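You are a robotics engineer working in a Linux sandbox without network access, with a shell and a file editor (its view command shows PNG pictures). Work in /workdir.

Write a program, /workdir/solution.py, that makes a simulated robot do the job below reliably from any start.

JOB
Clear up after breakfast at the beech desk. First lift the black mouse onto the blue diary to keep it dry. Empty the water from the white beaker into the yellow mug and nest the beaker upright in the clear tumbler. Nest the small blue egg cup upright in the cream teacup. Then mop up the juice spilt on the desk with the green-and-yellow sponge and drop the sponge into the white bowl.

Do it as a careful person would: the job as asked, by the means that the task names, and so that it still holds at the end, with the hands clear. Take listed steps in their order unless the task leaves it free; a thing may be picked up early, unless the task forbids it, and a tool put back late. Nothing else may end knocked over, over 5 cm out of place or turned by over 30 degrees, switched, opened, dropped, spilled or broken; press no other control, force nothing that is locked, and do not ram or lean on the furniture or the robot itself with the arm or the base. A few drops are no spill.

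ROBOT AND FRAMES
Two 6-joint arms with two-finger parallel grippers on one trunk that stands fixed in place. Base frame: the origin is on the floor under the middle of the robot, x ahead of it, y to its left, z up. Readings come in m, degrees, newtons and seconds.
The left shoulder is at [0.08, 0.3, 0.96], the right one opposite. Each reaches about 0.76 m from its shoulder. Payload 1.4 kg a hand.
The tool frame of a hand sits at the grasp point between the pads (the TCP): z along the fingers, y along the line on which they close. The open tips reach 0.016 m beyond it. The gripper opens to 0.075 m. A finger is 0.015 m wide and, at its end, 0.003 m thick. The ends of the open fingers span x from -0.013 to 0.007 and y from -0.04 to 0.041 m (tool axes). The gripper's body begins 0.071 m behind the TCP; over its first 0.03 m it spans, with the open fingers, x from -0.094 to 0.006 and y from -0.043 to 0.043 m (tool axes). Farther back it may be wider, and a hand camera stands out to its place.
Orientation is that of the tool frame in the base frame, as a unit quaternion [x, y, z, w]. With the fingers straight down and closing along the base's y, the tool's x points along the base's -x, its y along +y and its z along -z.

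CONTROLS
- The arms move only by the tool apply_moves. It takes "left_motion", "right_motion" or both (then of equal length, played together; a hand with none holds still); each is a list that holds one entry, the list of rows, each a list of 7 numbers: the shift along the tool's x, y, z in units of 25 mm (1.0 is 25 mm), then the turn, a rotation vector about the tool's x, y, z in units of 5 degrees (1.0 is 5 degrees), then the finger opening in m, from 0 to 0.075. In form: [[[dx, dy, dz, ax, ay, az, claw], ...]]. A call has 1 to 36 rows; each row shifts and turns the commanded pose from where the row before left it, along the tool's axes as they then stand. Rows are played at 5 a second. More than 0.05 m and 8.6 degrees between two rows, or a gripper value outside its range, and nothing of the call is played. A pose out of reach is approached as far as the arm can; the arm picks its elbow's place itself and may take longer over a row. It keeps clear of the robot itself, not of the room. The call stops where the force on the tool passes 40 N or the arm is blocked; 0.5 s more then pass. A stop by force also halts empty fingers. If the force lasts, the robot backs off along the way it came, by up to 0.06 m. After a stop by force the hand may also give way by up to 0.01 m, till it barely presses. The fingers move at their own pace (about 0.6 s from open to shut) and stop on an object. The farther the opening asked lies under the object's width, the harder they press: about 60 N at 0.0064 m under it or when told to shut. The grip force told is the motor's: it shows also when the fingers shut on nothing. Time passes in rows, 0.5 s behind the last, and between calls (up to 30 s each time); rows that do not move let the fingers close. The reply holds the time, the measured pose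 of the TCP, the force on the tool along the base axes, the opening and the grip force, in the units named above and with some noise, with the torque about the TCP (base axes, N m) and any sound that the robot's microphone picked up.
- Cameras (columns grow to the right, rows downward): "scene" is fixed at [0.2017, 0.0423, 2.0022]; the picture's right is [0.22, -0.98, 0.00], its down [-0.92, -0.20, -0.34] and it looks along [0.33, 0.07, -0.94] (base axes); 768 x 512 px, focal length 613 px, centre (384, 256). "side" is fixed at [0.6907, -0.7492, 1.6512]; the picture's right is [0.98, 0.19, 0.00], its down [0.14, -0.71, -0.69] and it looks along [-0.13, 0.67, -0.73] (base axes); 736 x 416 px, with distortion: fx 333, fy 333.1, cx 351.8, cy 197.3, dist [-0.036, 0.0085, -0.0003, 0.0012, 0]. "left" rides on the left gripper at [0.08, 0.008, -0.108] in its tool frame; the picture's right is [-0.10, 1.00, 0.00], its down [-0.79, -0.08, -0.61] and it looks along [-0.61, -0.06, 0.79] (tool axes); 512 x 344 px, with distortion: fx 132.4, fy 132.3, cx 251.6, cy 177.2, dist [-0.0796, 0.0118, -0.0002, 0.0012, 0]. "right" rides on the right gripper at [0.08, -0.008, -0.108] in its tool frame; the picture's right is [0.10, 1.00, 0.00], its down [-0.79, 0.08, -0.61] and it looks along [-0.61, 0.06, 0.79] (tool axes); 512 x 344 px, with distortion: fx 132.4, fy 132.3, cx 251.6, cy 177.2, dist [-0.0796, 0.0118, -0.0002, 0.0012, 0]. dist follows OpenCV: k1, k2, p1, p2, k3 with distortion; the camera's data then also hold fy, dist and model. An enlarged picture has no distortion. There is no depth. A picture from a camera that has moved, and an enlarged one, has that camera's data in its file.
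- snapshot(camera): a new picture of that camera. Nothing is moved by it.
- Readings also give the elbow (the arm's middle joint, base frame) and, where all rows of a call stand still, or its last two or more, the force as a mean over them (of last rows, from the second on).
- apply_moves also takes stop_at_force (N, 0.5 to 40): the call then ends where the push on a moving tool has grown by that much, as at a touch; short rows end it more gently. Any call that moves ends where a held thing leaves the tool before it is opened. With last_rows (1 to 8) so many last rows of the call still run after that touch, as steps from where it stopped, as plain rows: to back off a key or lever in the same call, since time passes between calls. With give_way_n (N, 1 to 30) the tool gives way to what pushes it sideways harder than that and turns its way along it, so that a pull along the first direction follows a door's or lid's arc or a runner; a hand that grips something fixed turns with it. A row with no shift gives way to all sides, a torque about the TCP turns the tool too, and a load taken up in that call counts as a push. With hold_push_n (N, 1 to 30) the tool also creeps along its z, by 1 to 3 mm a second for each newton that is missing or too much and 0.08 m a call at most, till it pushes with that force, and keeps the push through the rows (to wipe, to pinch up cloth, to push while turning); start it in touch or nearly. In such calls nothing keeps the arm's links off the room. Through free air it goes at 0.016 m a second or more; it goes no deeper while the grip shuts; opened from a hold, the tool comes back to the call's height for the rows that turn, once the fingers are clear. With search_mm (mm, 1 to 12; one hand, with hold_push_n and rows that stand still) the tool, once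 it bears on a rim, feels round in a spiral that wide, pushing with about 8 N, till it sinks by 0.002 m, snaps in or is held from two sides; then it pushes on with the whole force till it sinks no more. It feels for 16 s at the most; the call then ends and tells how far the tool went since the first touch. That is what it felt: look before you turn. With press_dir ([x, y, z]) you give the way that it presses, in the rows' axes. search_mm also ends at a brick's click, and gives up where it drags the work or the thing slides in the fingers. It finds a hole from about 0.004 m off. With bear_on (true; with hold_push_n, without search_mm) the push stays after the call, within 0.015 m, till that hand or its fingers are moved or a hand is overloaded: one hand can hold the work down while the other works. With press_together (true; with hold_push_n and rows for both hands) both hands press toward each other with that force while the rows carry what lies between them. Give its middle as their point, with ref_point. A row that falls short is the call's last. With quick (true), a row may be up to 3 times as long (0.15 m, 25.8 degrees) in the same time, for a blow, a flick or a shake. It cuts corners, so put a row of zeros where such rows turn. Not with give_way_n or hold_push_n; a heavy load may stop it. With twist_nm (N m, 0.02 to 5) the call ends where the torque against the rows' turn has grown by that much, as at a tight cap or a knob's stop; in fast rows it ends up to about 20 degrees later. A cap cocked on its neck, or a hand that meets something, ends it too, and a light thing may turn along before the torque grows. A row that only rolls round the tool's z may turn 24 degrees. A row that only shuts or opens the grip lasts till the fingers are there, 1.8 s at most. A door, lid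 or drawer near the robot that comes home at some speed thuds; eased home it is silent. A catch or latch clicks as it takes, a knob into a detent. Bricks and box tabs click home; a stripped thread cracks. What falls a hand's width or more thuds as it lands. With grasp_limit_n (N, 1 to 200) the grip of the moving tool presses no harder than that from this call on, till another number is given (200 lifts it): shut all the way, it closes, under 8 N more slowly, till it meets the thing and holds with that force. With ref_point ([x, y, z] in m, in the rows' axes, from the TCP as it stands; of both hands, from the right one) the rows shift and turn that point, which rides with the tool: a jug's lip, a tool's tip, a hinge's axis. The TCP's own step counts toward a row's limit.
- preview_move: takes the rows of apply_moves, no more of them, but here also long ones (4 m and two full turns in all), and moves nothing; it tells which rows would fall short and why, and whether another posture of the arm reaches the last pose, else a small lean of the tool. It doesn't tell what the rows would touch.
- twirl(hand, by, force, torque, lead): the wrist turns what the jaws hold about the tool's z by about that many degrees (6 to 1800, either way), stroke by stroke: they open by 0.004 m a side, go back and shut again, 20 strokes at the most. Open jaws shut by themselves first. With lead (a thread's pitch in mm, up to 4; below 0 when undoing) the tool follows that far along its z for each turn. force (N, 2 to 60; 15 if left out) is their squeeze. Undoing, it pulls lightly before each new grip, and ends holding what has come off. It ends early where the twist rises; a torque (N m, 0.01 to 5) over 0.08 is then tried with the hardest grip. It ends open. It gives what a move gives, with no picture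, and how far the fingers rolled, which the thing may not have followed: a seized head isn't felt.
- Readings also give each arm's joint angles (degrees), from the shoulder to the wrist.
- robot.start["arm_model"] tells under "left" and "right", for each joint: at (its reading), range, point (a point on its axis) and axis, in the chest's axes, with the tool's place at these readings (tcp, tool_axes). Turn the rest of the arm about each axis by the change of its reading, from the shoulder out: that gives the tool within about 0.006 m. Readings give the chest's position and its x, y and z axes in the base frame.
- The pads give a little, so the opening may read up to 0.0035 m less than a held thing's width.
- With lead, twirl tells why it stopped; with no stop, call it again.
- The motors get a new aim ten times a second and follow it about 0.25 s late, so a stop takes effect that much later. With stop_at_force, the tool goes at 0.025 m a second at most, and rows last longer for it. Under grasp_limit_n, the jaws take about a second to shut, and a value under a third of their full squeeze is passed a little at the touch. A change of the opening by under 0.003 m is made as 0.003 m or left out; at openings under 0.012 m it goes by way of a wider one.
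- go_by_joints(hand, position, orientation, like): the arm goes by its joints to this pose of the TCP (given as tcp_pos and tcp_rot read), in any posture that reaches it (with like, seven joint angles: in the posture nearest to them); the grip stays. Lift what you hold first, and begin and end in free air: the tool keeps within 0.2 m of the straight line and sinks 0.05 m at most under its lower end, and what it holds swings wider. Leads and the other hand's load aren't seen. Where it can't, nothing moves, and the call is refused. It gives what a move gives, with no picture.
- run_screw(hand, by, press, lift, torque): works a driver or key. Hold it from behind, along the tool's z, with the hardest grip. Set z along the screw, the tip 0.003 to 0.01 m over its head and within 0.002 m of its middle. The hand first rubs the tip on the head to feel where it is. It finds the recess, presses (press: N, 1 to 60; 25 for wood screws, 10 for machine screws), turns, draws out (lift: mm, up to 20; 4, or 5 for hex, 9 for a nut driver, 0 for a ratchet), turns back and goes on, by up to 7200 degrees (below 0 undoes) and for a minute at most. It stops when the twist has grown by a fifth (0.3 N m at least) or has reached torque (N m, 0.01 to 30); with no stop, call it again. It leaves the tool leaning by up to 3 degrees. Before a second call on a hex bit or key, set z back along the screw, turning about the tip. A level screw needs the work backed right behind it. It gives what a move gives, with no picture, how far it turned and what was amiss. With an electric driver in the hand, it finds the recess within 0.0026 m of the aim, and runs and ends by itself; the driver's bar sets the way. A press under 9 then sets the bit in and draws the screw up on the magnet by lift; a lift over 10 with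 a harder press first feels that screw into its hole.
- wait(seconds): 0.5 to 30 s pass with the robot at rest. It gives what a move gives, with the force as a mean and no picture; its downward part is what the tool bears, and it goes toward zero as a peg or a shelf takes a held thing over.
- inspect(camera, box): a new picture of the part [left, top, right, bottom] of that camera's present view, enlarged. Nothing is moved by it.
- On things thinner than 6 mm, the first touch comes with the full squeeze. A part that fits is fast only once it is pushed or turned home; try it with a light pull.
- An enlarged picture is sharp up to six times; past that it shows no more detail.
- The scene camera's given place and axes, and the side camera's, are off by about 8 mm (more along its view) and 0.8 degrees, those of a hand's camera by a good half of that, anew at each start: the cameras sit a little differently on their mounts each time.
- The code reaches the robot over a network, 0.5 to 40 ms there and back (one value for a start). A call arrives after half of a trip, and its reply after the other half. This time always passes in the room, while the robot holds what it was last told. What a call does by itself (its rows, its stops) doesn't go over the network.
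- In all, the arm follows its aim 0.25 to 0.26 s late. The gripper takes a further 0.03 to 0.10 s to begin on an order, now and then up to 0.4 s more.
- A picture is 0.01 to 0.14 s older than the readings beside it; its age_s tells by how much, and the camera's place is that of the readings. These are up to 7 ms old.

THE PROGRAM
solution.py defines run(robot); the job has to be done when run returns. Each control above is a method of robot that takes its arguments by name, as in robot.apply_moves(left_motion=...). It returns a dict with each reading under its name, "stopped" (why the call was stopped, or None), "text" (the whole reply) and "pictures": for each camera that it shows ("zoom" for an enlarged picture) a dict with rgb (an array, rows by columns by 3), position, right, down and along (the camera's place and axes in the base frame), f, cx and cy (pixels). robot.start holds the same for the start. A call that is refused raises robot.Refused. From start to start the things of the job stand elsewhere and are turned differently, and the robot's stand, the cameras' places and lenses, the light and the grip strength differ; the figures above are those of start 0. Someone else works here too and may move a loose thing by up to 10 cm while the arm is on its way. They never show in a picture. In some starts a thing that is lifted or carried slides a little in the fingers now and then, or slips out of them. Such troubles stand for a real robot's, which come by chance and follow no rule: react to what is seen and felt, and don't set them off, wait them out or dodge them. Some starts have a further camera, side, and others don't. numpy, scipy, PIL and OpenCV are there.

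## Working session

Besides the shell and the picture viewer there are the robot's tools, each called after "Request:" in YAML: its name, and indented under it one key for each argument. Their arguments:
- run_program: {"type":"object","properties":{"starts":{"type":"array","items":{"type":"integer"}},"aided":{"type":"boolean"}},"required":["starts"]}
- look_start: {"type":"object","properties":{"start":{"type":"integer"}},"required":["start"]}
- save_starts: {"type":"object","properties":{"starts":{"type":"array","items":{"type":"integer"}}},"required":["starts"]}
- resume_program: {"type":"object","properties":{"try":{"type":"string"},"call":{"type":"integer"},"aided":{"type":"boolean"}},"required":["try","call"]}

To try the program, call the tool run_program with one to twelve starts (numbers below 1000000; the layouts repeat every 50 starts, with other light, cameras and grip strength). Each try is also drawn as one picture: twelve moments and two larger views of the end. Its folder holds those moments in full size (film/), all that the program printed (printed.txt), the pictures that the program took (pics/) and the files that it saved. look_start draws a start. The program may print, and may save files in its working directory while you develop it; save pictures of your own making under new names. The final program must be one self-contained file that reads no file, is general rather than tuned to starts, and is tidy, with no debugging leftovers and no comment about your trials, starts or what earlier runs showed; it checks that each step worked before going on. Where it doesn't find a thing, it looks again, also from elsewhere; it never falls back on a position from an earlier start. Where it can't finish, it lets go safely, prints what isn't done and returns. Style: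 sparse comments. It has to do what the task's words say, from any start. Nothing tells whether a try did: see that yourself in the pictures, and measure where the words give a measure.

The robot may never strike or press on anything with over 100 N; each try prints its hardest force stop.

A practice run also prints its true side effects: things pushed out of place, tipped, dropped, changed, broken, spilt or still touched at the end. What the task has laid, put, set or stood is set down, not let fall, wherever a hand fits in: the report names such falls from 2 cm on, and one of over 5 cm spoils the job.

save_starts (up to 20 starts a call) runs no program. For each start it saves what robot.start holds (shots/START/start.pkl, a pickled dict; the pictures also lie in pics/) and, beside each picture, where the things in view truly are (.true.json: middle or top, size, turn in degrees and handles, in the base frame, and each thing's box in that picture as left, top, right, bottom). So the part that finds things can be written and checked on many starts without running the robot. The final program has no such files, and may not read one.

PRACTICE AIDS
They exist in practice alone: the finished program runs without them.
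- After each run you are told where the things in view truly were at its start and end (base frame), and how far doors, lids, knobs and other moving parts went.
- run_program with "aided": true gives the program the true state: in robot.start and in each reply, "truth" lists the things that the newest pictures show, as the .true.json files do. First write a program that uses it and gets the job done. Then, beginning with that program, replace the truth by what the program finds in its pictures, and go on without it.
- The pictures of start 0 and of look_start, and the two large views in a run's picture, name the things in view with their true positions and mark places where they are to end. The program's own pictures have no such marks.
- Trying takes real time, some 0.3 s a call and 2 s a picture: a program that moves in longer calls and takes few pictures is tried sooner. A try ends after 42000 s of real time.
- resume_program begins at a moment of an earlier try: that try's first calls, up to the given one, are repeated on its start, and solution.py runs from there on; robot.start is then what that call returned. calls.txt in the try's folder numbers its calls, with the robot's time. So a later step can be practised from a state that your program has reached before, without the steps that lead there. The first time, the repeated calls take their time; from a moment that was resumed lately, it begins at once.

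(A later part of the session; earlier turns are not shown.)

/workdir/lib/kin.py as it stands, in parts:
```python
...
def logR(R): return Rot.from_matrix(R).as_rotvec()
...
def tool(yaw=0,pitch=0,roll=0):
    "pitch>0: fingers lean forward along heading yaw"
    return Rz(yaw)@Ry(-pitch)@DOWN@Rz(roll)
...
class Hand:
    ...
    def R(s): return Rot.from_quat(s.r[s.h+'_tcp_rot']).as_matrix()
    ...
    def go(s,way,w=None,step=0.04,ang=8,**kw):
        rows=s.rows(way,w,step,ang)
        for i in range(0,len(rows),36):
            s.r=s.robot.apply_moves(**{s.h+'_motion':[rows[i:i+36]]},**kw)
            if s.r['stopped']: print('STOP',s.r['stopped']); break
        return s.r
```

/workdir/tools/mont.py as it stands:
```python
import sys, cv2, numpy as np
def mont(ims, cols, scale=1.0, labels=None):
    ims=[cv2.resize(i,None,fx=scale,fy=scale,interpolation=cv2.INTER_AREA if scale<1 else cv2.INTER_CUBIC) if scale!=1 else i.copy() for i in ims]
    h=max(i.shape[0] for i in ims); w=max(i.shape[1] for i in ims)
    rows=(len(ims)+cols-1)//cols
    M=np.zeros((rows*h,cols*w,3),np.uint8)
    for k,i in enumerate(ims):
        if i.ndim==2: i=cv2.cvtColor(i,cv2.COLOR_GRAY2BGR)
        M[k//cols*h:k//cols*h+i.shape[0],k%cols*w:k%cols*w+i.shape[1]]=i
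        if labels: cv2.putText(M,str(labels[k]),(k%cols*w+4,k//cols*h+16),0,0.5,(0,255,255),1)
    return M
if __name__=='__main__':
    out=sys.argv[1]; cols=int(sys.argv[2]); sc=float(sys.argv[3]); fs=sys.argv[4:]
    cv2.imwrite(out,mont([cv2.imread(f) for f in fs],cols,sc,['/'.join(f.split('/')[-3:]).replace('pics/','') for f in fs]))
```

View /workdir/view/a.png

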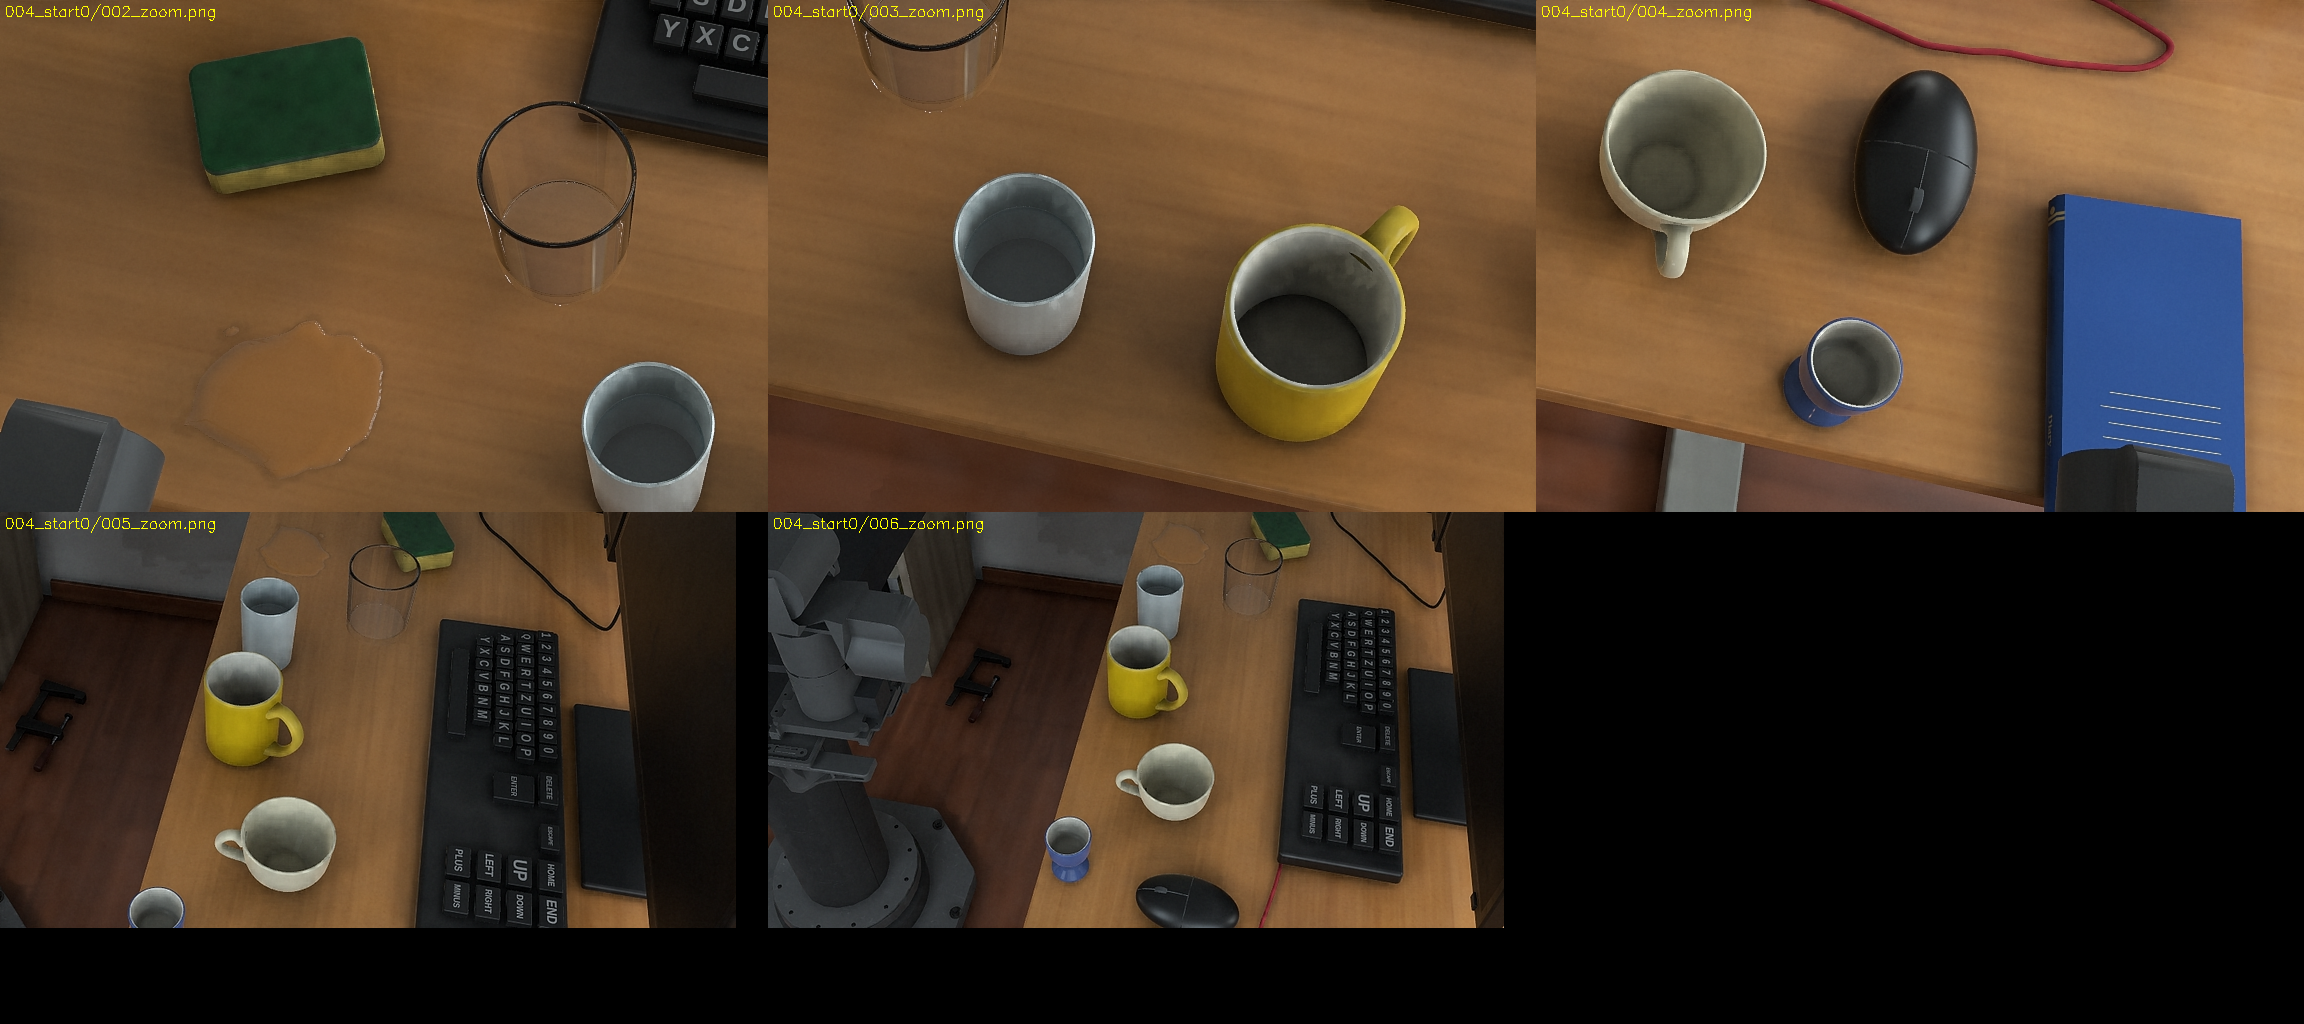

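```bash
cd /workdir; cat > lib/truth.py <<'E'
import json,numpy as np
NAMES={'computer mouse':'mouse','tape water cup':'beaker','egg cup':'eggcup','cereal bowl':'bowl'}
def truth(s):
    seen={}
    for c in ['scene','side','left','right']:
        try: t=json.load(open(f'/workdir/shots/{s}/pics/000_{c}.true.json'))
        except: continue
        for th in t['things']: seen.setdefault(NAMES.get(th['name'],th['name']),th)
    return seen
E
python3 - <<'E'
import sys; sys.path.insert(0,'lib')
from truth import *
def pol(c,sy): 
    d=np.array(c[:2])-[0.06,sy]; return np.hypot(*d),np.degrees(np.arctan2(d[1],d[0]))
for s in range(40):
    T=truth(s); m=T['mouse']; r,a=pol(m['centre'],-0.3); g=(m['yaw']+90-a+90)%180-90
    sp=T['sponge']; c=np.array(sp['corners']); e=[c[1]-c[0],c[2]-c[1]]; e.sort(key=lambda v:-np.hypot(*v[:2])); y=np.degrees(np.arctan2(e[0][1],e[0][0])); r2,a2=pol(sp['centre'],0.3)
    f=lambda n,sy: '%.2f'%pol(T[n]['centre'],sy)[0]
    print(s,'diary',T['diary']['centre'][:2],'mouse r %.3f g %4.0f'%(r,g),'| sponge r %.3f g %4.0f'%(r2,(y-a2+90)%180-90),'%.3f %.3f'%tuple(np.hypot(*v[:2]) for v in e),'| bk',f('beaker',.3),'mug',f('mug',.3),'tum',f('tumbler',.3),'egg',f('eggcup',-.3),'tea',f('teacup',-.3),'bowl',f('bowl',.3))
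E
python3 tools/mont.py view/a.png 3 1 runs/004_start0/pics/{018_left,019_zoom,020_zoom,022_left,023_zoom,030_zoom}.png
```

```text
0 diary [0.575, -0.437] mouse r 0.618 g   -5 | sponge r 0.673 g  -71 0.090 0.060 | bk 0.55 mug 0.62 tum 0.64 egg 0.48 tea 0.59 bowl 0.59
1 diary [0.575, -0.387] mouse r 0.628 g  -83 | sponge r 0.661 g   86 0.089 0.060 | bk 0.55 mug 0.64 tum 0.53 egg 0.54 tea 0.65 bowl 0.66
2 diary [0.575, -0.437] mouse r 0.653 g   87 | sponge r 0.690 g   74 0.090 0.061 | bk 0.68 mug 0.56 tum 0.58 egg 0.60 tea 0.54 bowl 0.61
3 diary [0.525, -0.487] mouse r 0.566 g  -21 | sponge r 0.624 g  -11 0.089 0.060 | bk 0.59 mug 0.63 tum 0.53 egg 0.45 tea 0.55 bowl 0.50
4 diary [0.575, -0.487] mouse r 0.596 g   26 | sponge r 0.691 g   -7 0.090 0.060 | bk 0.60 mug 0.67 tum 0.55 egg 0.48 tea 0.57 bowl 0.62
5 diary [0.525, -0.387] mouse r 0.584 g    8 | sponge r 0.592 g  -28 0.090 0.061 | bk 0.61 mug 0.56 tum 0.46 egg 0.43 tea 0.57 bowl 0.55
6 diary [0.525, -0.487] mouse r 0.571 g   19 | sponge r 0.654 g  -79 0.091 0.060 | bk 0.67 mug 0.54 tum 0.56 egg 0.43 tea 0.51 bowl 0.60
7 diary [0.525, -0.387] mouse r 0.581 g   -4 | sponge r 0.599 g  -86 0.089 0.059 | bk 0.65 mug 0.55 tum 0.50 egg 0.60 tea 0.47 bowl 0.60
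8 diary [0.525, -0.387] mouse r 0.582 g   10 | sponge r 0.646 g   -6 0.089 0.060 | bk 0.63 mug 0.51 tum 0.47 egg 0.47 tea 0.62 bowl 0.62
9 diary [0.525, -0.537] mouse r 0.579 g  -87 | sponge r 0.621 g   21 0.090 0.060 | bk 0.70 mug 0.61 tum 0.51 egg 0.46 tea 0.49 bowl 0.60
10 diary [0.575, -0.487] mouse r 0.633 g  -56 | sponge r 0.673 g   44 0.090 0.060 | bk 0.69 mug 0.70 tum 0.59 egg 0.50 tea 0.54 bowl 0.53
11 diary [0.525, -0.487] mouse r 0.584 g   83 | sponge r 0.593 g   40 0.090 0.060 | bk 0.63 mug 0.55 tum 0.48 egg 0.49 tea 0.57 bowl 0.52
12 diary [0.525, -0.487] mouse r 0.583 g    6 | sponge r 0.620 g   -2 0.090 0.060 | bk 0.57 mug 0.57 tum 0.53 egg 0.47 tea 0.58 bowl 0.51
13 diary [0.525, -0.387] mouse r 0.576 g  -16 | sponge r 0.580 g   86 0.089 0.060 | bk 0.50 mug 0.64 tum 0.51 egg 0.43 tea 0.60 bowl 0.56
14 diary [0.525, -0.387] mouse r 0.591 g   78 | sponge r 0.647 g   73 0.090 0.060 | bk 0.62 mug 0.52 tum 0.47 egg 0.44 tea 0.60 bowl 0.63
15 diary [0.575, -0.487] mouse r 0.633 g    5 | sponge r 0.642 g   54 0.090 0.060 | bk 0.71 mug 0.66 tum 0.52 egg 0.51 tea 0.57 bowl 0.59
16 diary [0.525, -0.487] mouse r 0.567 g  -15 | sponge r 0.645 g   -6 0.090 0.060 | bk 0.53 mug 0.60 tum 0.54 egg 0.44 tea 0.56 bowl 0.60
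17 diary [0.575, -0.387] mouse r 0.623 g   25 | sponge r 0.668 g   48 0.090 0.060 | bk 0.62 mug 0.72 tum 0.49 egg 0.49 tea 0.55 bowl 0.64
18 diary [0.525, -0.437] mouse r 0.580 g    1 | sponge r 0.640 g  -75 0.089 0.060 | bk 0.58 mug 0.64 tum 0.57 egg 0.46 tea 0.49 bowl 0.50
19 diary [0.525, -0.387] mouse r 0.546 g   -1 | sponge r 0.602 g  -24 0.090 0.060 | bk 0.61 mug 0.48 tum 0.47 egg 0.44 tea 0.57 bowl 0.65
20 diary [0.525, -0.487] mouse r 0.558 g    5 | sponge r 0.579 g   78 0.090 0.060 | bk 0.65 mug 0.54 tum 0.56 egg 0.45 tea 0.51 bowl 0.59
21 diary [0.525, -0.437] mouse r 0.548 g  -54 | sponge r 0.616 g   -6 0.089 0.060 | bk 0.57 mug 0.60 tum 0.46 egg 0.45 tea 0.51 bowl 0.53
22 diary [0.575, -0.437] mouse r 0.610 g   -5 | sponge r 0.668 g   -4 0.089 0.060 | bk 0.69 mug 0.58 tum 0.56 egg 0.51 tea 0.56 bowl 0.60
23 diary [0.575, -0.387] mouse r 0.657 g   84 | sponge r 0.706 g  -90 0.090 0.060 | bk 0.56 mug 0.65 tum 0.51 egg 0.50 tea 0.54 bowl 0.67
24 diary [0.525, -0.387] mouse r 0.579 g    6 | sponge r 0.623 g    4 0.089 0.060 | bk 0.49 mug 0.69 tum 0.59 egg 0.59 tea 0.53 bowl 0.63
25 diary [0.525, -0.437] mouse r 0.564 g   -5 | sponge r 0.591 g   -0 0.090 0.060 | bk 0.53 mug 0.65 tum 0.59 egg 0.43 tea 0.49 bowl 0.58
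26 diary [0.525, -0.437] mouse r 0.591 g  -77 | sponge r 0.650 g  -75 0.089 0.060 | bk 0.61 mug 0.62 tum 0.52 egg 0.49 tea 0.46 bowl 0.59
27 diary [0.525, -0.387] mouse r 0.569 g  -13 | sponge r 0.635 g  -10 0.090 0.060 | bk 0.61 mug 0.49 tum 0.56 egg 0.46 tea 0.60 bowl 0.61
28 diary [0.525, -0.437] mouse r 0.572 g  -12 | sponge r 0.617 g   55 0.090 0.060 | bk 0.63 mug 0.54 tum 0.46 egg 0.43 tea 0.58 bowl 0.60
29 diary [0.525, -0.437] mouse r 0.568 g    6 | sponge r 0.635 g    1 0.089 0.060 | bk 0.63 mug 0.51 tum 0.55 egg 0.45 tea 0.63 bowl 0.61
30 diary [0.525, -0.437] mouse r 0.584 g  -75 | sponge r 0.624 g   79 0.089 0.059 | bk 0.68 mug 0.51 tum 0.45 egg 0.43 tea 0.48 bowl 0.55
31 diary [0.575, -0.437] mouse r 0.624 g  -15 | sponge r 0.639 g   66 0.090 0.060 | bk 0.64 mug 0.69 tum 0.54 egg 0.47 tea 0.61 bowl 0.59
32 diary [0.525, -0.387] mouse r 0.546 g   -4 | sponge r 0.653 g    8 0.090 0.060 | bk 0.55 mug 0.57 tum 0.57 egg 0.43 tea 0.57 bowl 0.54
33 diary [0.525, -0.437] mouse r 0.580 g    1 | sponge r 0.626 g   -3 0.090 0.060 | bk 0.59 mug 0.55 tum 0.49 egg 0.42 tea 0.58 bowl 0.61
34 diary [0.575, -0.437] mouse r 0.618 g    3 | sponge r 0.653 g   19 0.089 0.060 | bk 0.68 mug 0.60 tum 0.55 egg 0.62 tea 0.51 bowl 0.66
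35 diary [0.525, -0.387] mouse r 0.587 g  -85 | sponge r 0.605 g    7 0.090 0.060 | bk 0.59 mug 0.50 tum 0.58 egg 0.47 tea 0.59 bowl 0.65
36 diary [0.525, -0.487] mouse r 0.547 g    7 | sponge r 0.631 g    7 0.089 0.060 | bk 0.65 mug 0.58 tum 0.53 egg 0.44 tea 0.51 bowl 0.55
37 diary [0.525, -0.437] mouse r 0.592 g  -87 | sponge r 0.649 g  -73 0.090 0.060 | bk 0.65 mug 0.54 tum 0.50 egg 0.44 tea 0.47 bowl 0.59
38 diary [0.525, -0.437] mouse r 0.468 g  -34 | sponge r 0.603 g  -52 0.090 0.060 | bk 0.59 mug 0.54 tum 0.47 egg 0.46 tea 0.61 bowl 0.62
39 diary [0.575, -0.487] mouse r 0.628 g   87 | sponge r 0.667 g  -89 0.089 0.060 | bk 0.63 mug 0.74 tum 0.55 egg 0.53 tea 0.52 bowl 0.56
```

View /workdir/view/a.png

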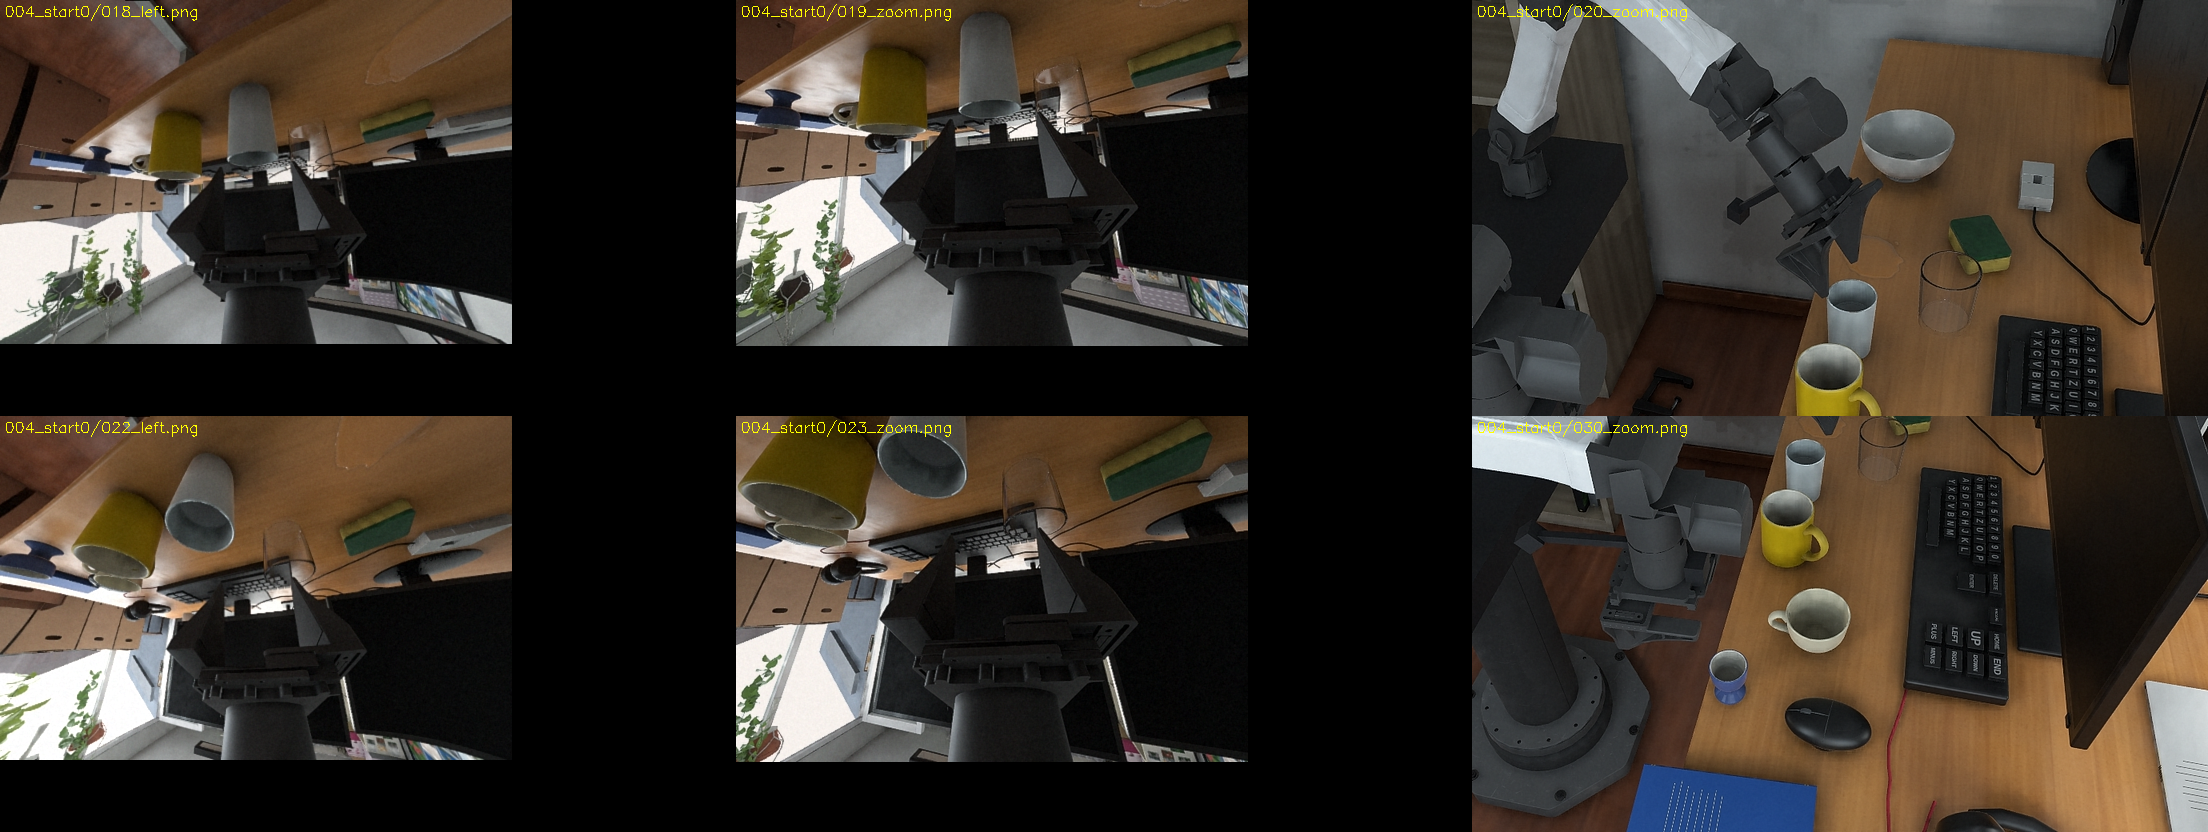

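```bash
cd /workdir; cat > solution.py <<'E'
import sys; sys.path.insert(0,'/workdir/lib')
import numpy as np, time, os, pickle, cv2
from kin import *
def proj(p,X):
    d=np.array(X)-p['position']; z=d@p['along']; return np.array([d@p['right'],d@p['down']])/z*p['f']+[p['cx'],p['cy']]
def run(robot):
    T={t['name']:np.array(t['centre']) for t in robot.start['truth']}
    L=Hand(robot,'left'); Rr=Hand(robot,'right'); log=[]
    def pic(H,tag,box=[60,0,450,262]):
        z=robot.inspect(camera=H.h,box=box); log.append(dict(tag=tag,hand=H.h,r=H.r,pic=z['pictures']['zoom'],truth=z.get('truth')))
    def ext(H,cam,tag,half=0.14):
        p=robot.start['pictures'][cam]; c=H.p+H.R@[0,0,-0.08]; u=proj(p,c); s=half*p['f']/np.linalg.norm(c-p['position'])
        z=robot.inspect(camera=cam,box=[int(u[0]-s*1.5),int(u[1]-s),int(u[0]+s*1.5),int(u[1]+s)]); log.append(dict(tag=tag,hand=H.h,cam=cam,r=H.r,pic=z['pictures']['zoom']))
    def to(H,p,R):
        H.go([(p,R)]); 
        print(H.h,np.round(p,3),H.p-p,np.round(np.degrees(logR(H.R@R.T)),1),H.q,H.r[H.h+'_contact_force'])
    def head(H,p): return np.degrees(np.arctan2(p[1]-(0.3 if H.h=='left' else -0.3),p[0]-0.06))
    to(L,[0.45,0.3,0.97],tool(0,25)); to(Rr,[0.45,-0.3,0.97],tool(0,25))
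    pic(L,'l0'); pic(Rr,'r0')
    to(Rr,[0.55,-0.3,0.97],tool(0,40)); pic(Rr,'r1'); ext(Rr,'side','side_r1'); ext(Rr,'scene','scene_r1')
    to(Rr,[0.55,-0.3,1.0],tool(0,90)); ext(Rr,'side','side_r2'); ext(Rr,'scene','scene_r2')
    to(Rr,[0.55,-0.3,1.05],tool(0,90,90)); ext(Rr,'side','side_r3'); ext(Rr,'scene','scene_r3');pic(Rr,'r3')
    to(Rr,[0.55,-0.3,1.05],tool(0,90,0));
    Rr.go([(Rr.p,Rr.R)]*4,w=0.0); ext(Rr,'side','side_r4'); ext(Rr,'scene','scene_r4'); Rr.w=0.075
    for n,dz,pit in (('computer mouse',0.1,40),('egg cup',0.08,20),('egg cup',0.07,50),('teacup',0.08,40)):
        p=T[n]+[0,0,dz]; to(Rr,p,tool(head(Rr,p),pit)); pic(Rr,n)
    to(Rr,[0.45,-0.3,0.97],tool(0,25)); pic(Rr,'r0b')
    for n,dz,pit in (('tape water cup',0.1,30),('tape water cup',0.09,55),('mug',0.12,50),('tumbler',0.1,50),('sponge',0.13,60),('cereal bowl',0.11,45)):
        p=T[n]+[0,0,dz]; to(L,p,tool(head(L,p),pit)); pic(L,n)
    to(L,[0.45,0.3,0.97],tool(0,25)); pic(L,'l0b')
    to(L,[0.5,0.2,1.0],tool(0,50,80)); pic(L,'lroll')
    to(L,[0.5,0.2,1.0],tool(0,50,-80)); pic(L,'lroll')
    pickle.dump(log,open('log.pkl','wb'))
E
```

```text
(no output)
```

Request:
run_program:
  starts: [0,4,7]
  aided: true

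```text
start 0: the program ran to its end; ended at 40 s after 47 calls; force stops 0; side effects: none; picture: runs/005_start0/film.png
truly, at the start (base frame, m): computer mouse middle [0.678, -0.3, 0.81], turned 85.0 degrees; diary middle [0.575, -0.437, 0.8], turned 2.0 degrees; tape water cup middle [0.577, 0.125, 0.835], turned -91.0 degrees; mug middle [0.588, -0.018, 0.837], turned -29.0 degrees; tumbler middle [0.696, 0.198, 0.836], turned -40.0 degrees; egg cup middle [0.543, -0.268, 0.821], turned 97.0 degrees; teacup middle [0.631, -0.166, 0.821], turned -174.0 degrees; sponge middle [0.731, 0.357, 0.806]; cereal bowl middle [0.598, 0.549, 0.824], turned -69.0 degrees; audio lead middle [0.776, -0.351, 0.792]; keyboard minus key middle [0.801, -0.183, 0.82], slid to -0.0 (shut 0.0, open 0.002); keyboard plus key middle [0.801, -0.143, 0.82], slid to -0.0 (shut 0.0, open 0.002); keyboard key y middle [0.818, 0.166, 0.817], slid to -0.0 (shut 0.0, open 0.002)
truly, at the end (base frame, m): computer mouse middle [0.678, -0.3, 0.81], turned 85.0 degrees; diary middle [0.575, -0.437, 0.8], turned 2.0 degrees; tape water cup middle [0.577, 0.125, 0.835], turned -91.0 degrees; mug middle [0.588, -0.018, 0.837], turned -29.0 degrees; tumbler middle [0.696, 0.198, 0.836], turned -40.0 degrees; egg cup middle [0.543, -0.268, 0.821], turned 97.0 degrees; teacup middle [0.631, -0.166, 0.821], turned -174.0 degrees; sponge middle [0.731, 0.357, 0.806]; cereal bowl middle [0.598, 0.549, 0.824], turned -69.0 degrees; keyboard space key middle [0.793, 0.082, 0.818], slid to -0.0 (shut 0.0, open 0.002); keyboard key y middle [0.818, 0.166, 0.817], slid to -0.0 (shut 0.0, open 0.002); keyboard key x middle [0.818, 0.146, 0.817], slid to -0.0 (shut 0.0, open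 0.002); audio lead middle [0.776, -0.351, 0.792]; keyboard key c middle [0.818, 0.127, 0.818], slid to -0.0 (shut 0.0, open 0.002); keyboard key v middle [0.818, 0.107, 0.818], slid to -0.0 (shut 0.0, open 0.002); keyboard key b middle [0.818, 0.088, 0.818], slid to -0.0 (shut 0.0, open 0.002)
truly, parts that move: keyboard minus key slides from 0 (shut) to 2 (open) mm: -0 at the start, -0 to -0 on the way, -0 at the end; keyboard plus key slides from 0 (shut) to 2 (open) mm: -0 at the start, -0 to -0 on the way, -0 at the end; keyboard key y slides from 0 (shut) to 2 (open) mm: -0 at the start, -0 to -0 on the way, -0 at the end; keyboard key x slides from 0 (shut) to 2 (open) mm: -0 at the start, -0 to -0 on the way, -0 at the end; keyboard space key slides from 0 (shut) to 2 (open) mm: -0 at the start, -0 to -0 on the way, -0 at the end; keyboard key c slides from 0 (shut) to 2 (open) mm: -0 at the start, -0 to -0 on the way, -0 at the end; keyboard right key slides from 0 (shut) to 2 (open) mm: -0 at the start, -0 to -0 on the way, -0 at the end; keyboard left key slides from 0 (shut) to 2 (open) mm: -0 at the start, -0 to -0 on the way, -0 at the end
left [0.45 0.3  0.97] [-0.0006  0.002  -0.0027] [0.1 0.8 0.2] [-0.3 13.  93.6 49.2 90.1  0. ] [1.3, 0.3, -0.5]
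right [ 0.45 -0.3   0.97] [-0.0005  0.     -0.0022] [ 0.1  0.8 -0.1] [-0.1 12.9 93.8 49.  89.9  0. ] [0.6, 0.4, -0.5]
right [ 0.55 -0.3   0.97] [-0.0035  0.0006  0.0042] [ 0.  -0.3  0. ] [ 0.1 20.6 88.  31.  90.1  0.1] [-1.4, 0.0, 1.2]
right [ 0.55 -0.3   1.  ] [ 0.0046 -0.0007  0.0041] [ 0.  -0.6  0. ] [-1.000e-01  1.110e+01  1.361e+02 -5.780e+01  8.990e+01  0.000e+00] [0.9, 0.2, 2.9]
right [ 0.55 -0.3   1.05] [ 1.e-04  5.e-04 -7.e-04] [-0.6  0.1 -0.1] [ -7.6  10.1 136.  -56.   82.5  89.4] [-0.1, 0.0, 2.5]
right [ 0.55 -0.3   1.05] [-0.0013 -0.0011 -0.0103] [0.8 1.  0.2] [ -0.3   3.6 132.6 -45.2  89.6   0.8] [0.4, -1.1, -4.2]
right [ 0.678 -0.3    0.91 ] [ 0.001  -0.0014  0.0082] [ 0.  -1.1 -0.1] [-0.1 57.9 39.6 41.5 89.9 -0.1] [-16.0, 0.0, -3.6]
right [ 0.543 -0.268  0.901] [ 0.0022 -0.0006 -0.0058] [-0.2  0.6  0.1] [ 3.8 42.1 66.  52.6 90.2 -0.2] [8.8, 0.2, 0.3]
right [ 0.543 -0.268  0.891] [-0.0015  0.0003  0.0008] [-0.2  0.7  0.2] [  3.9  20.1 113.6  -3.   90.   -0.2] [5.9, 0.0, -0.9]
right [ 0.631 -0.166  0.901] [-0.0009 -0.0006  0.0127] [ 0.3 -2.1 -0.3] [13.3 44.9 64.7 28.4 90.3  0.2] [-11.2, -3.6, -1.7]
right [ 0.45 -0.3   0.97] [ 0.0047  0.0013 -0.0033] [-0.   0.8  0.1] [ 0.2 14.1 92.4 49.3 90.1  0.1] [4.8, 0.2, 1.7]
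left [0.577 0.125 0.935] [ 0.0018 -0.0017  0.0062] [-0.3 -1.1 -0. ] [18.8 46.2 51.5 51.2 90.1  0. ] [7.7, -2.1, 1.3]
left [0.577 0.125 0.925] [-0.0009 -0.0012 -0.0077] [ 0.6  1.3 -0.2] [18.9 28.3 98.1  0.  90.  -0.1] [6.0, -2.1, 0.9]
left [ 0.588 -0.018  0.957] [-0.0014  0.0012  0.0111] [-0.8 -1.3  0.3] [31.1 43.4 60.3 24.8 90.1  0.1] [-9.8, 6.3, -3.6]
left [0.696 0.198 0.936] [ 0.002  -0.0018  0.0031] [ 0.3 -0.  -0.5] [ 9.2 56.  43.3 30.7 89.9 -0.4] [-14.5, 1.7, -3.5]
left [0.731 0.357 0.936] [-4.3e-03 -1.0e-04 -1.0e-02] [0.2 1.3 0. ] [-4.8 54.8 54.4 12.1 90.3 -0.2] [-7.9, -0.1, -1.2]
left [0.598 0.549 0.934] [ 0.0011 -0.0025 -0.0123] [-0.6  0.5  0.2] [-24.6  44.5  64.6  26.5  90.1   0.6] [-6.6, -3.6, -2.6]
left [0.45 0.3  0.97] [0.0026 0.0029 0.0056] [ 0.7 -1.  -0.3] [-0.2 11.9 93.5 48.5 90.3 -0.8] [6.6, -0.4, 1.4]
left [0.5 0.2 1. ] [-0.0016  0.0007 -0.0017] [-0.3  0.6  0.5] [ 24.3   6.3 111.   15.9 108.3 -63.1] [5.5, -2.2, 1.2]
left [0.5 0.2 1. ] [-0.0007 -0.0025  0.0015] [ 0.6  0.4 -0.6] [ 10.5   0.5 117.1  13.1  97.9  86. ] [3.5, -2.1, 0.4]

start 4: the program ran to its end; ended at 42 s after 47 calls; force stops 0; side effects: none; picture: runs/005_start4/film.png
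truly, at the start (base frame, m): computer mouse middle [0.652, -0.368, 0.81], turned -71.0 degrees; diary middle [0.575, -0.487, 0.8], turned 2.0 degrees; tape water cup middle [0.613, 0.055, 0.835], turned -16.0 degrees; mug middle [0.639, -0.041, 0.837], turned -2.0 degrees; tumbler middle [0.587, 0.153, 0.836], turned -79.0 degrees; egg cup middle [0.536, -0.359, 0.821], turned -106.0 degrees; teacup middle [0.622, -0.203, 0.821], turned 105.0 degrees; sponge middle [0.748, 0.241, 0.806]; cereal bowl middle [0.64, 0.53, 0.824], turned 24.0 degrees; audio lead middle [0.776, -0.401, 0.792]; keyboard minus key middle [0.801, -0.233, 0.82], slid to -0.0 (shut 0.0, open 0.002); keyboard plus key middle [0.801, -0.193, 0.82], slid to -0.0 (shut 0.0, open 0.002); keyboard right key middle [0.829, -0.233, 0.82], slid to -0.0 (shut 0.0, open 0.002); keyboard left key middle [0.829, -0.193, 0.82], slid to -0.0 (shut 0.0, open 0.002)
truly, at the end (base frame, m): computer mouse middle [0.652, -0.368, 0.81], turned -71.0 degrees; diary middle [0.575, -0.487, 0.8], turned 2.0 degrees; tape water cup middle [0.613, 0.055, 0.835], turned -16.0 degrees; mug middle [0.639, -0.041, 0.837], turned -2.0 degrees; tumbler middle [0.587, 0.153, 0.836], turned -79.0 degrees; egg cup middle [0.536, -0.359, 0.821], turned -106.0 degrees; teacup middle [0.622, -0.203, 0.821], turned 105.0 degrees; sponge middle [0.748, 0.241, 0.806]; cereal bowl middle [0.64, 0.53, 0.824], turned 24.0 degrees; audio lead middle [0.776, -0.401, 0.792]; keyboard minus key middle [0.801, -0.233, 0.82], slid to -0.0 (shut 0.0, open 0.002); keyboard plus key middle [0.801, -0.193, 0.82], slid to -0.0 (shut 0.0, open 0.002); keyboard key y middle [0.818, 0.116, 0.817], slid to -0.0 (shut 0.0, open 0.002); keyboard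 key x middle [0.818, 0.096, 0.817], slid to -0.0 (shut 0.0, open 0.002); keyboard space key middle [0.793, 0.032, 0.818], slid to -0.0 (shut 0.0, open 0.002); keyboard key c middle [0.818, 0.077, 0.818], slid to -0.0 (shut 0.0, open 0.002)
truly, parts that move: keyboard minus key slides from 0 (shut) to 2 (open) mm: -0 at the start, -0 to -0 on the way, -0 at the end; keyboard plus key slides from 0 (shut) to 2 (open) mm: -0 at the start, -0 to -0 on the way, -0 at the end; keyboard right key slides from 0 (shut) to 2 (open) mm: -0 at the start, -0 to -0 on the way, -0 at the end; keyboard left key slides from 0 (shut) to 2 (open) mm: -0 at the start, -0 to -0 on the way, -0 at the end; keyboard key y slides from 0 (shut) to 2 (open) mm: -0 at the start, -0 to -0 on the way, -0 at the end; keyboard down key slides from 0 (shut) to 2 (open) mm: -0 at the start, -0 to -0 on the way, -0 at the end; keyboard up key slides from 0 (shut) to 2 (open) mm: -0 at the start, -0 to -0 on the way, -0 at the end; keyboard enter key slides from 0 (shut) to 2 (open) mm: -0 at the start, -0 to -0 on the way, -0 at the end
left [0.45 0.3  0.97] [ 0.0007 -0.0005 -0.0015] [ 0.1  0.3 -0.1] [ 0.2 12.8 93.7 48.8 90.2 -0.1] [3.2, -0.2, -1.0]
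right [ 0.45 -0.3   0.97] [ 0.0005  0.0013 -0.0037] [0.1 1.  0.4] [ 0.1 13.4 93.4 49.2 89.8 -0.2] [1.2, 0.4, -0.2]
right [ 0.55 -0.3   0.97] [-0.0028 -0.0005  0.0055] [-0.2 -0.5 -0.1] [ 0.  20.7 87.7 31.1 90.2 -0.1] [0.6, 0.5, 0.0]
right [ 0.55 -0.3   1.  ] [ 0.0036 -0.0006  0.0052] [-0.  -0.6 -0.2] [  0.   10.8 136.4 -57.8  90.1   0. ] [1.0, 0.8, 3.0]
right [ 0.55 -0.3   1.05] [-0.0004  0.0014 -0.0015] [-0.6 -0.1  0. ] [ -7.6  10.3 136.3 -56.6  82.4  89.4] [-2.6, 1.8, 1.7]
right [ 0.55 -0.3   1.05] [-0.0018 -0.0027 -0.0111] [ 0.9  1.1 -0.1] [ -0.5   3.6 132.9 -45.4  89.7   0.9] [-1.1, 0.5, -4.2]
right [ 0.652 -0.368  0.91 ] [0.0009 0.0008 0.0128] [-0.1 -1.7  0.3] [-6.5 48.5 55.9 33.9 89.9 -0.2] [-9.1, 1.0, -1.7]
right [ 0.536 -0.359  0.901] [ 0.0013 -0.0008 -0.0062] [-0.1  1.1  0.2] [-7.  41.1 67.7 52.2 90.2 -0.2] [11.1, -0.5, 0.6]
right [ 0.536 -0.359  0.891] [ 0.      0.0007 -0.0003] [ 0.3  0.9 -0.2] [ -7.   19.7 114.5  -3.3  90.1   0.3] [6.6, -1.9, -0.2]
right [ 0.622 -0.203  0.901] [-1.00e-04 -2.70e-03  1.27e-02] [-0.2 -2.  -0.8] [ 9.7 40.8 71.6 25.7 90.8  0.2] [-3.9, -0.5, -1.1]
right [ 0.45 -0.3   0.97] [ 0.0038  0.0029 -0.006 ] [-0.1  0.8  0.4] [ 0.5 14.  93.2 48.6 90.1  0. ] [6.9, 0.7, 2.3]
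left [0.613 0.055 0.935] [-0.0266  0.0353 -0.0105] [0.9 2.7 3.6] [21.8 64.9 18.8 69.1 90.5  1.4] [5.5, -2.2, -0.8]
left [0.613 0.055 0.925] [ 0.0042 -0.001   0.0164] [-1.1 -2.5  0. ] [23.8 38.5 78.9  4.9 89.9  0. ] [3.8, -1.7, -1.0]
left [ 0.639 -0.041  0.957] [-0.0077  0.014  -0.0083] [0.3 0.1 0.5] [29.8 65.8 22.1 42.4 90.  -0.3] [-1.1, 1.0, 1.0]
left [0.587 0.153 0.936] [ 0.007  -0.0038  0.0094] [-0.6 -2.   0.2] [15.8 29.1 89.1  9.7 90.3  0.3] [0.1, -1.2, 0.2]
left [0.748 0.241 0.936] [-0.005   0.001  -0.0082] [ 0.3  1.7 -0. ] [ 4.8 61.6 40.8 19.3 89.9 -0.2] [-11.5, 0.8, -2.0]
left [0.64  0.53  0.934] [0.0059 0.0002 0.0089] [ 0.2 -1.9  0.2] [-21.5  54.   44.2  35.   89.9   0.6] [-6.5, -3.3, 0.4]
left [0.45 0.3  0.97] [ 0.0009  0.0038 -0.0035] [-0.6  0.4 -0.8] [-1.  12.9 94.1 48.4 88.6 -1.5] [5.8, -0.1, 2.8]
left [0.5 0.2 1. ] [-0.0032 -0.0012 -0.0064] [0.2 1.7 0.7] [ 24.7   7.  110.6  16.9 108.7 -62.7] [0.7, -0.3, -0.2]
left [0.5 0.2 1. ] [-1.0e-04 -1.5e-03  5.0e-04] [ 0.8 -0.3 -0.7] [ 10.5   0.4 117.9  11.8  98.1  85.7] [2.4, 0.7, -0.5]

start 7: the program ran to its end; ended at 39 s after 47 calls; force stops 0; side effects: none; picture: runs/005_start7/film.png
truly, at the start (base frame, m): computer mouse middle [0.64, -0.26, 0.81], turned -90.0 degrees; diary middle [0.525, -0.387, 0.8], turned 2.0 degrees; tape water cup middle [0.652, 0.035, 0.835], turned 92.0 degrees; mug middle [0.541, 0.036, 0.837], turned -122.0 degrees; tumbler middle [0.552, 0.242, 0.836], turned 113.0 degrees; egg cup middle [0.646, -0.177, 0.821], turned -142.0 degrees; teacup middle [0.501, -0.145, 0.821], turned -81.0 degrees; sponge middle [0.658, 0.264, 0.806]; cereal bowl middle [0.591, 0.58, 0.824], turned 85.0 degrees; audio lead middle [0.726, -0.301, 0.792]; keyboard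 key y middle [0.768, 0.216, 0.817], slid to -0.0 (shut 0.0, open 0.002); keyboard space key middle [0.743, 0.132, 0.818], slid to -0.0 (shut 0.0, open 0.002); keyboard key x middle [0.768, 0.196, 0.817], slid to -0.0 (shut 0.0, open 0.002); keyboard minus key middle [0.751, -0.133, 0.82], slid to -0.0 (shut 0.0, open 0.002); keyboard key c middle [0.768, 0.177, 0.818], slid to -0.0 (shut 0.0, open 0.002); keyboard key v middle [0.768, 0.157, 0.818], slid to -0.0 (shut 0.0, open 0.002)
truly, at the end (base frame, m): computer mouse middle [0.64, -0.26, 0.81], turned -90.0 degrees; diary middle [0.525, -0.387, 0.8], turned 2.0 degrees; tape water cup middle [0.652, 0.035, 0.835], turned 92.0 degrees; mug middle [0.541, 0.036, 0.837], turned -122.0 degrees; tumbler middle [0.552, 0.242, 0.836], turned 113.0 degrees; egg cup middle [0.646, -0.177, 0.821], turned -142.0 degrees; teacup middle [0.501, -0.145, 0.821], turned -81.0 degrees; sponge middle [0.658, 0.264, 0.806]; cereal bowl middle [0.591, 0.58, 0.824], turned 85.0 degrees; keyboard space key middle [0.743, 0.132, 0.818], slid to -0.0 (shut 0.0, open 0.002); audio lead middle [0.726, -0.301, 0.792]; keyboard key x middle [0.768, 0.196, 0.817], slid to -0.0 (shut 0.0, open 0.002); keyboard key c middle [0.768, 0.177, 0.818], slid to -0.0 (shut 0.0, open 0.002); keyboard key y middle [0.768, 0.216, 0.817], slid to -0.0 (shut 0.0, open 0.002); keyboard key v middle [0.768, 0.157, 0.818], slid to -0.0 (shut 0.0, open 0.002); keyboard key b middle [0.768, 0.138, 0.818], slid to -0.0 (shut 0.0, open 0.002)
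truly, parts that move: keyboard key y slides from 0 (shut) to 2 (open) mm: -0 at the start, -0 to -0 on the way, -0 at the end; keyboard space key slides from 0 (shut) to 2 (open) mm: -0 at the start, -0 to -0 on the way, -0 at the end; keyboard key x slides from 0 (shut) to 2 (open) mm: -0 at the start, -0 to -0 on the way, -0 at the end; keyboard minus key slides from 0 (shut) to 2 (open) mm: -0 at the start, -0 to -0 on the way, -0 at the end; keyboard key c slides from 0 (shut) to 2 (open) mm: -0 at the start, -0 to -0 on the way, -0 at the end; keyboard key v slides from 0 (shut) to 2 (open) mm: -0 at the start, -0 to -0 on the way, -0 at the end; keyboard key a slides from 0 (shut) to 2 (open) mm: -0 at the start, -0 to -0 on the way, -0 at the end; keyboard right key slides from 0 (shut) to 2 (open) mm: -0 at the start, -0 to -0 on the way, -0 at the end
left [0.45 0.3  0.97] [ 0.0015 -0.0016 -0.0016] [ 0.   0.3 -0.2] [ 0.2 13.  93.5 48.8 90.  -0.1] [3.0, 0.2, 0.3]
right [ 0.45 -0.3   0.97] [-0.0022  0.0016 -0.0045] [0.  1.3 0.4] [ 0.1 13.1 93.8 49.5 89.8 -0.1] [-0.7, 0.5, -1.5]
right [ 0.55 -0.3   0.97] [-1.4e-03 -1.0e-04  7.9e-03] [-0.1 -0.9  0.1] [ 0.  20.6 87.4 31.1 90.  -0.1] [-8.5, 0.6, -2.5]
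right [ 0.55 -0.3   1.  ] [ 0.0044 -0.0019  0.0049] [-0.2 -0.8 -0.2] [ -0.2  11.  136.2 -57.9  90.1  -0.2] [1.5, 0.3, 3.0]
right [ 0.55 -0.3   1.05] [-0.0004  0.     -0.002 ] [-0.1  0.1 -0.5] [ -7.5  10.3 136.4 -56.6  83.   89.9] [-1.3, 1.2, 2.4]
right [ 0.55 -0.3   1.05] [-0.0016 -0.0008 -0.0113] [0.6 1.1 0.6] [ -0.5   3.6 132.7 -45.1  88.9   0.6] [0.0, -0.3, -3.4]
right [ 0.64 -0.26  0.91] [ 0.0019 -0.0019  0.0117] [-0.1 -1.5  0. ] [ 3.7 44.5 63.1 30.8 90.  -0.3] [-12.0, -2.2, -2.3]
right [ 0.646 -0.177  0.901] [ 0.0012 -0.041   0.0129] [  1.6 -11.9  -3.7] [ 8.1 66.8 19.1 62.1 90.4 -0.3] [-0.5, -0.2, 0.5]
right [ 0.646 -0.177  0.891] [-0.0033 -0.0026 -0.0152] [-0.8  2.1 -0.3] [11.8 44.9 76.8 10.6 90.4  0. ] [12.0, 1.5, -2.0]
right [ 0.501 -0.145  0.901] [0.0016 0.0018 0.0044] [ 0.3 -0.8 -0.2] [ 19.6  20.1 105.   14.1  90.2   0.3] [2.0, 0.7, -1.7]
right [ 0.45 -0.3   0.97] [-0.0024 -0.0009 -0.002 ] [0.1 0.8 0.2] [-0.2 12.5 94.1 49.2 89.8 -0.4] [-5.4, 0.0, -3.0]
left [0.652 0.035 0.935] [-0.0607  0.0858  0.0066] [0.7 2.5 7.9] [18.7 63.6 17.2 71.7 90.9  2.3] [2.0, -0.9, 0.0]
left [0.652 0.035 0.925] [ 0.0003 -0.0022  0.0102] [-0.6 -1.4 -0.4] [24.2 50.2 59.  14.3 89.8 -0.2] [-2.7, 1.9, -0.3]
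left [0.541 0.036 0.957] [ 0.0053 -0.0032 -0.0044] [ 0.1 -0.2 -0.1] [28.8 29.8 85.1 14.9 90.1 -0.1] [6.2, -2.0, 0.5]
left [0.552 0.242 0.936] [-0.0054  0.0001  0.001 ] [ 0.3  1.1 -0. ] [  6.9  17.6 105.5   8.   90.3   0. ] [4.4, -1.1, -0.3]
left [0.658 0.264 0.936] [-0.0043 -0.0039  0.0051] [-0.1 -0.3 -0.3] [ 3.9 34.3 87.8 -2.5 90.1  0.1] [-3.8, 0.6, 2.2]
left [0.591 0.58  0.934] [0.0029 0.0021 0.0024] [ 0.  -1.   0.3] [-28.   45.9  59.7  28.5  89.7   0.4] [-10.6, -6.9, -2.2]
left [0.45 0.3  0.97] [ 0.0017  0.0021 -0.0052] [-0.2  0.4 -0.3] [-0.4 13.1 94.2 48.1 89.6 -0.5] [8.1, -0.3, 2.4]
left [0.5 0.2 1. ] [ 0.0008 -0.0013 -0.0025] [-0.3  0.7  0.4] [ 24.3   7.1 110.3  16.1 108.3 -63. ] [5.9, -1.9, 2.0]
left [0.5 0.2 1. ] [0.0006 0.0003 0.0007] [ 0.8  0.2 -0.7] [ 10.1   0.7 117.3  12.7  97.7  85.5] [2.3, -0.6, 0.9]
```

```bash
cd /workdir; cat > /tmp/v.py <<'E'
import sys,pickle,cv2; sys.path.insert(0,'tools'); from mont import mont
log=pickle.load(open('runs/005_start0/log.pkl','rb'))
a=[e for e in log if 'cam' not in e]; b=[e for e in log if 'cam' in e]
cv2.imwrite('view/a.png',mont([e['pic']['rgb'][...,::-1] for e in a[:16]],4,1,[e['tag'] for e in a]))
cv2.imwrite('view/b.png',mont([e['pic']['rgb'][...,::-1] for e in b[:8]],3,0.85,[e['tag'] for e in b]))
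E
python3 /tmp/v.py
```

```text
(no output)
```

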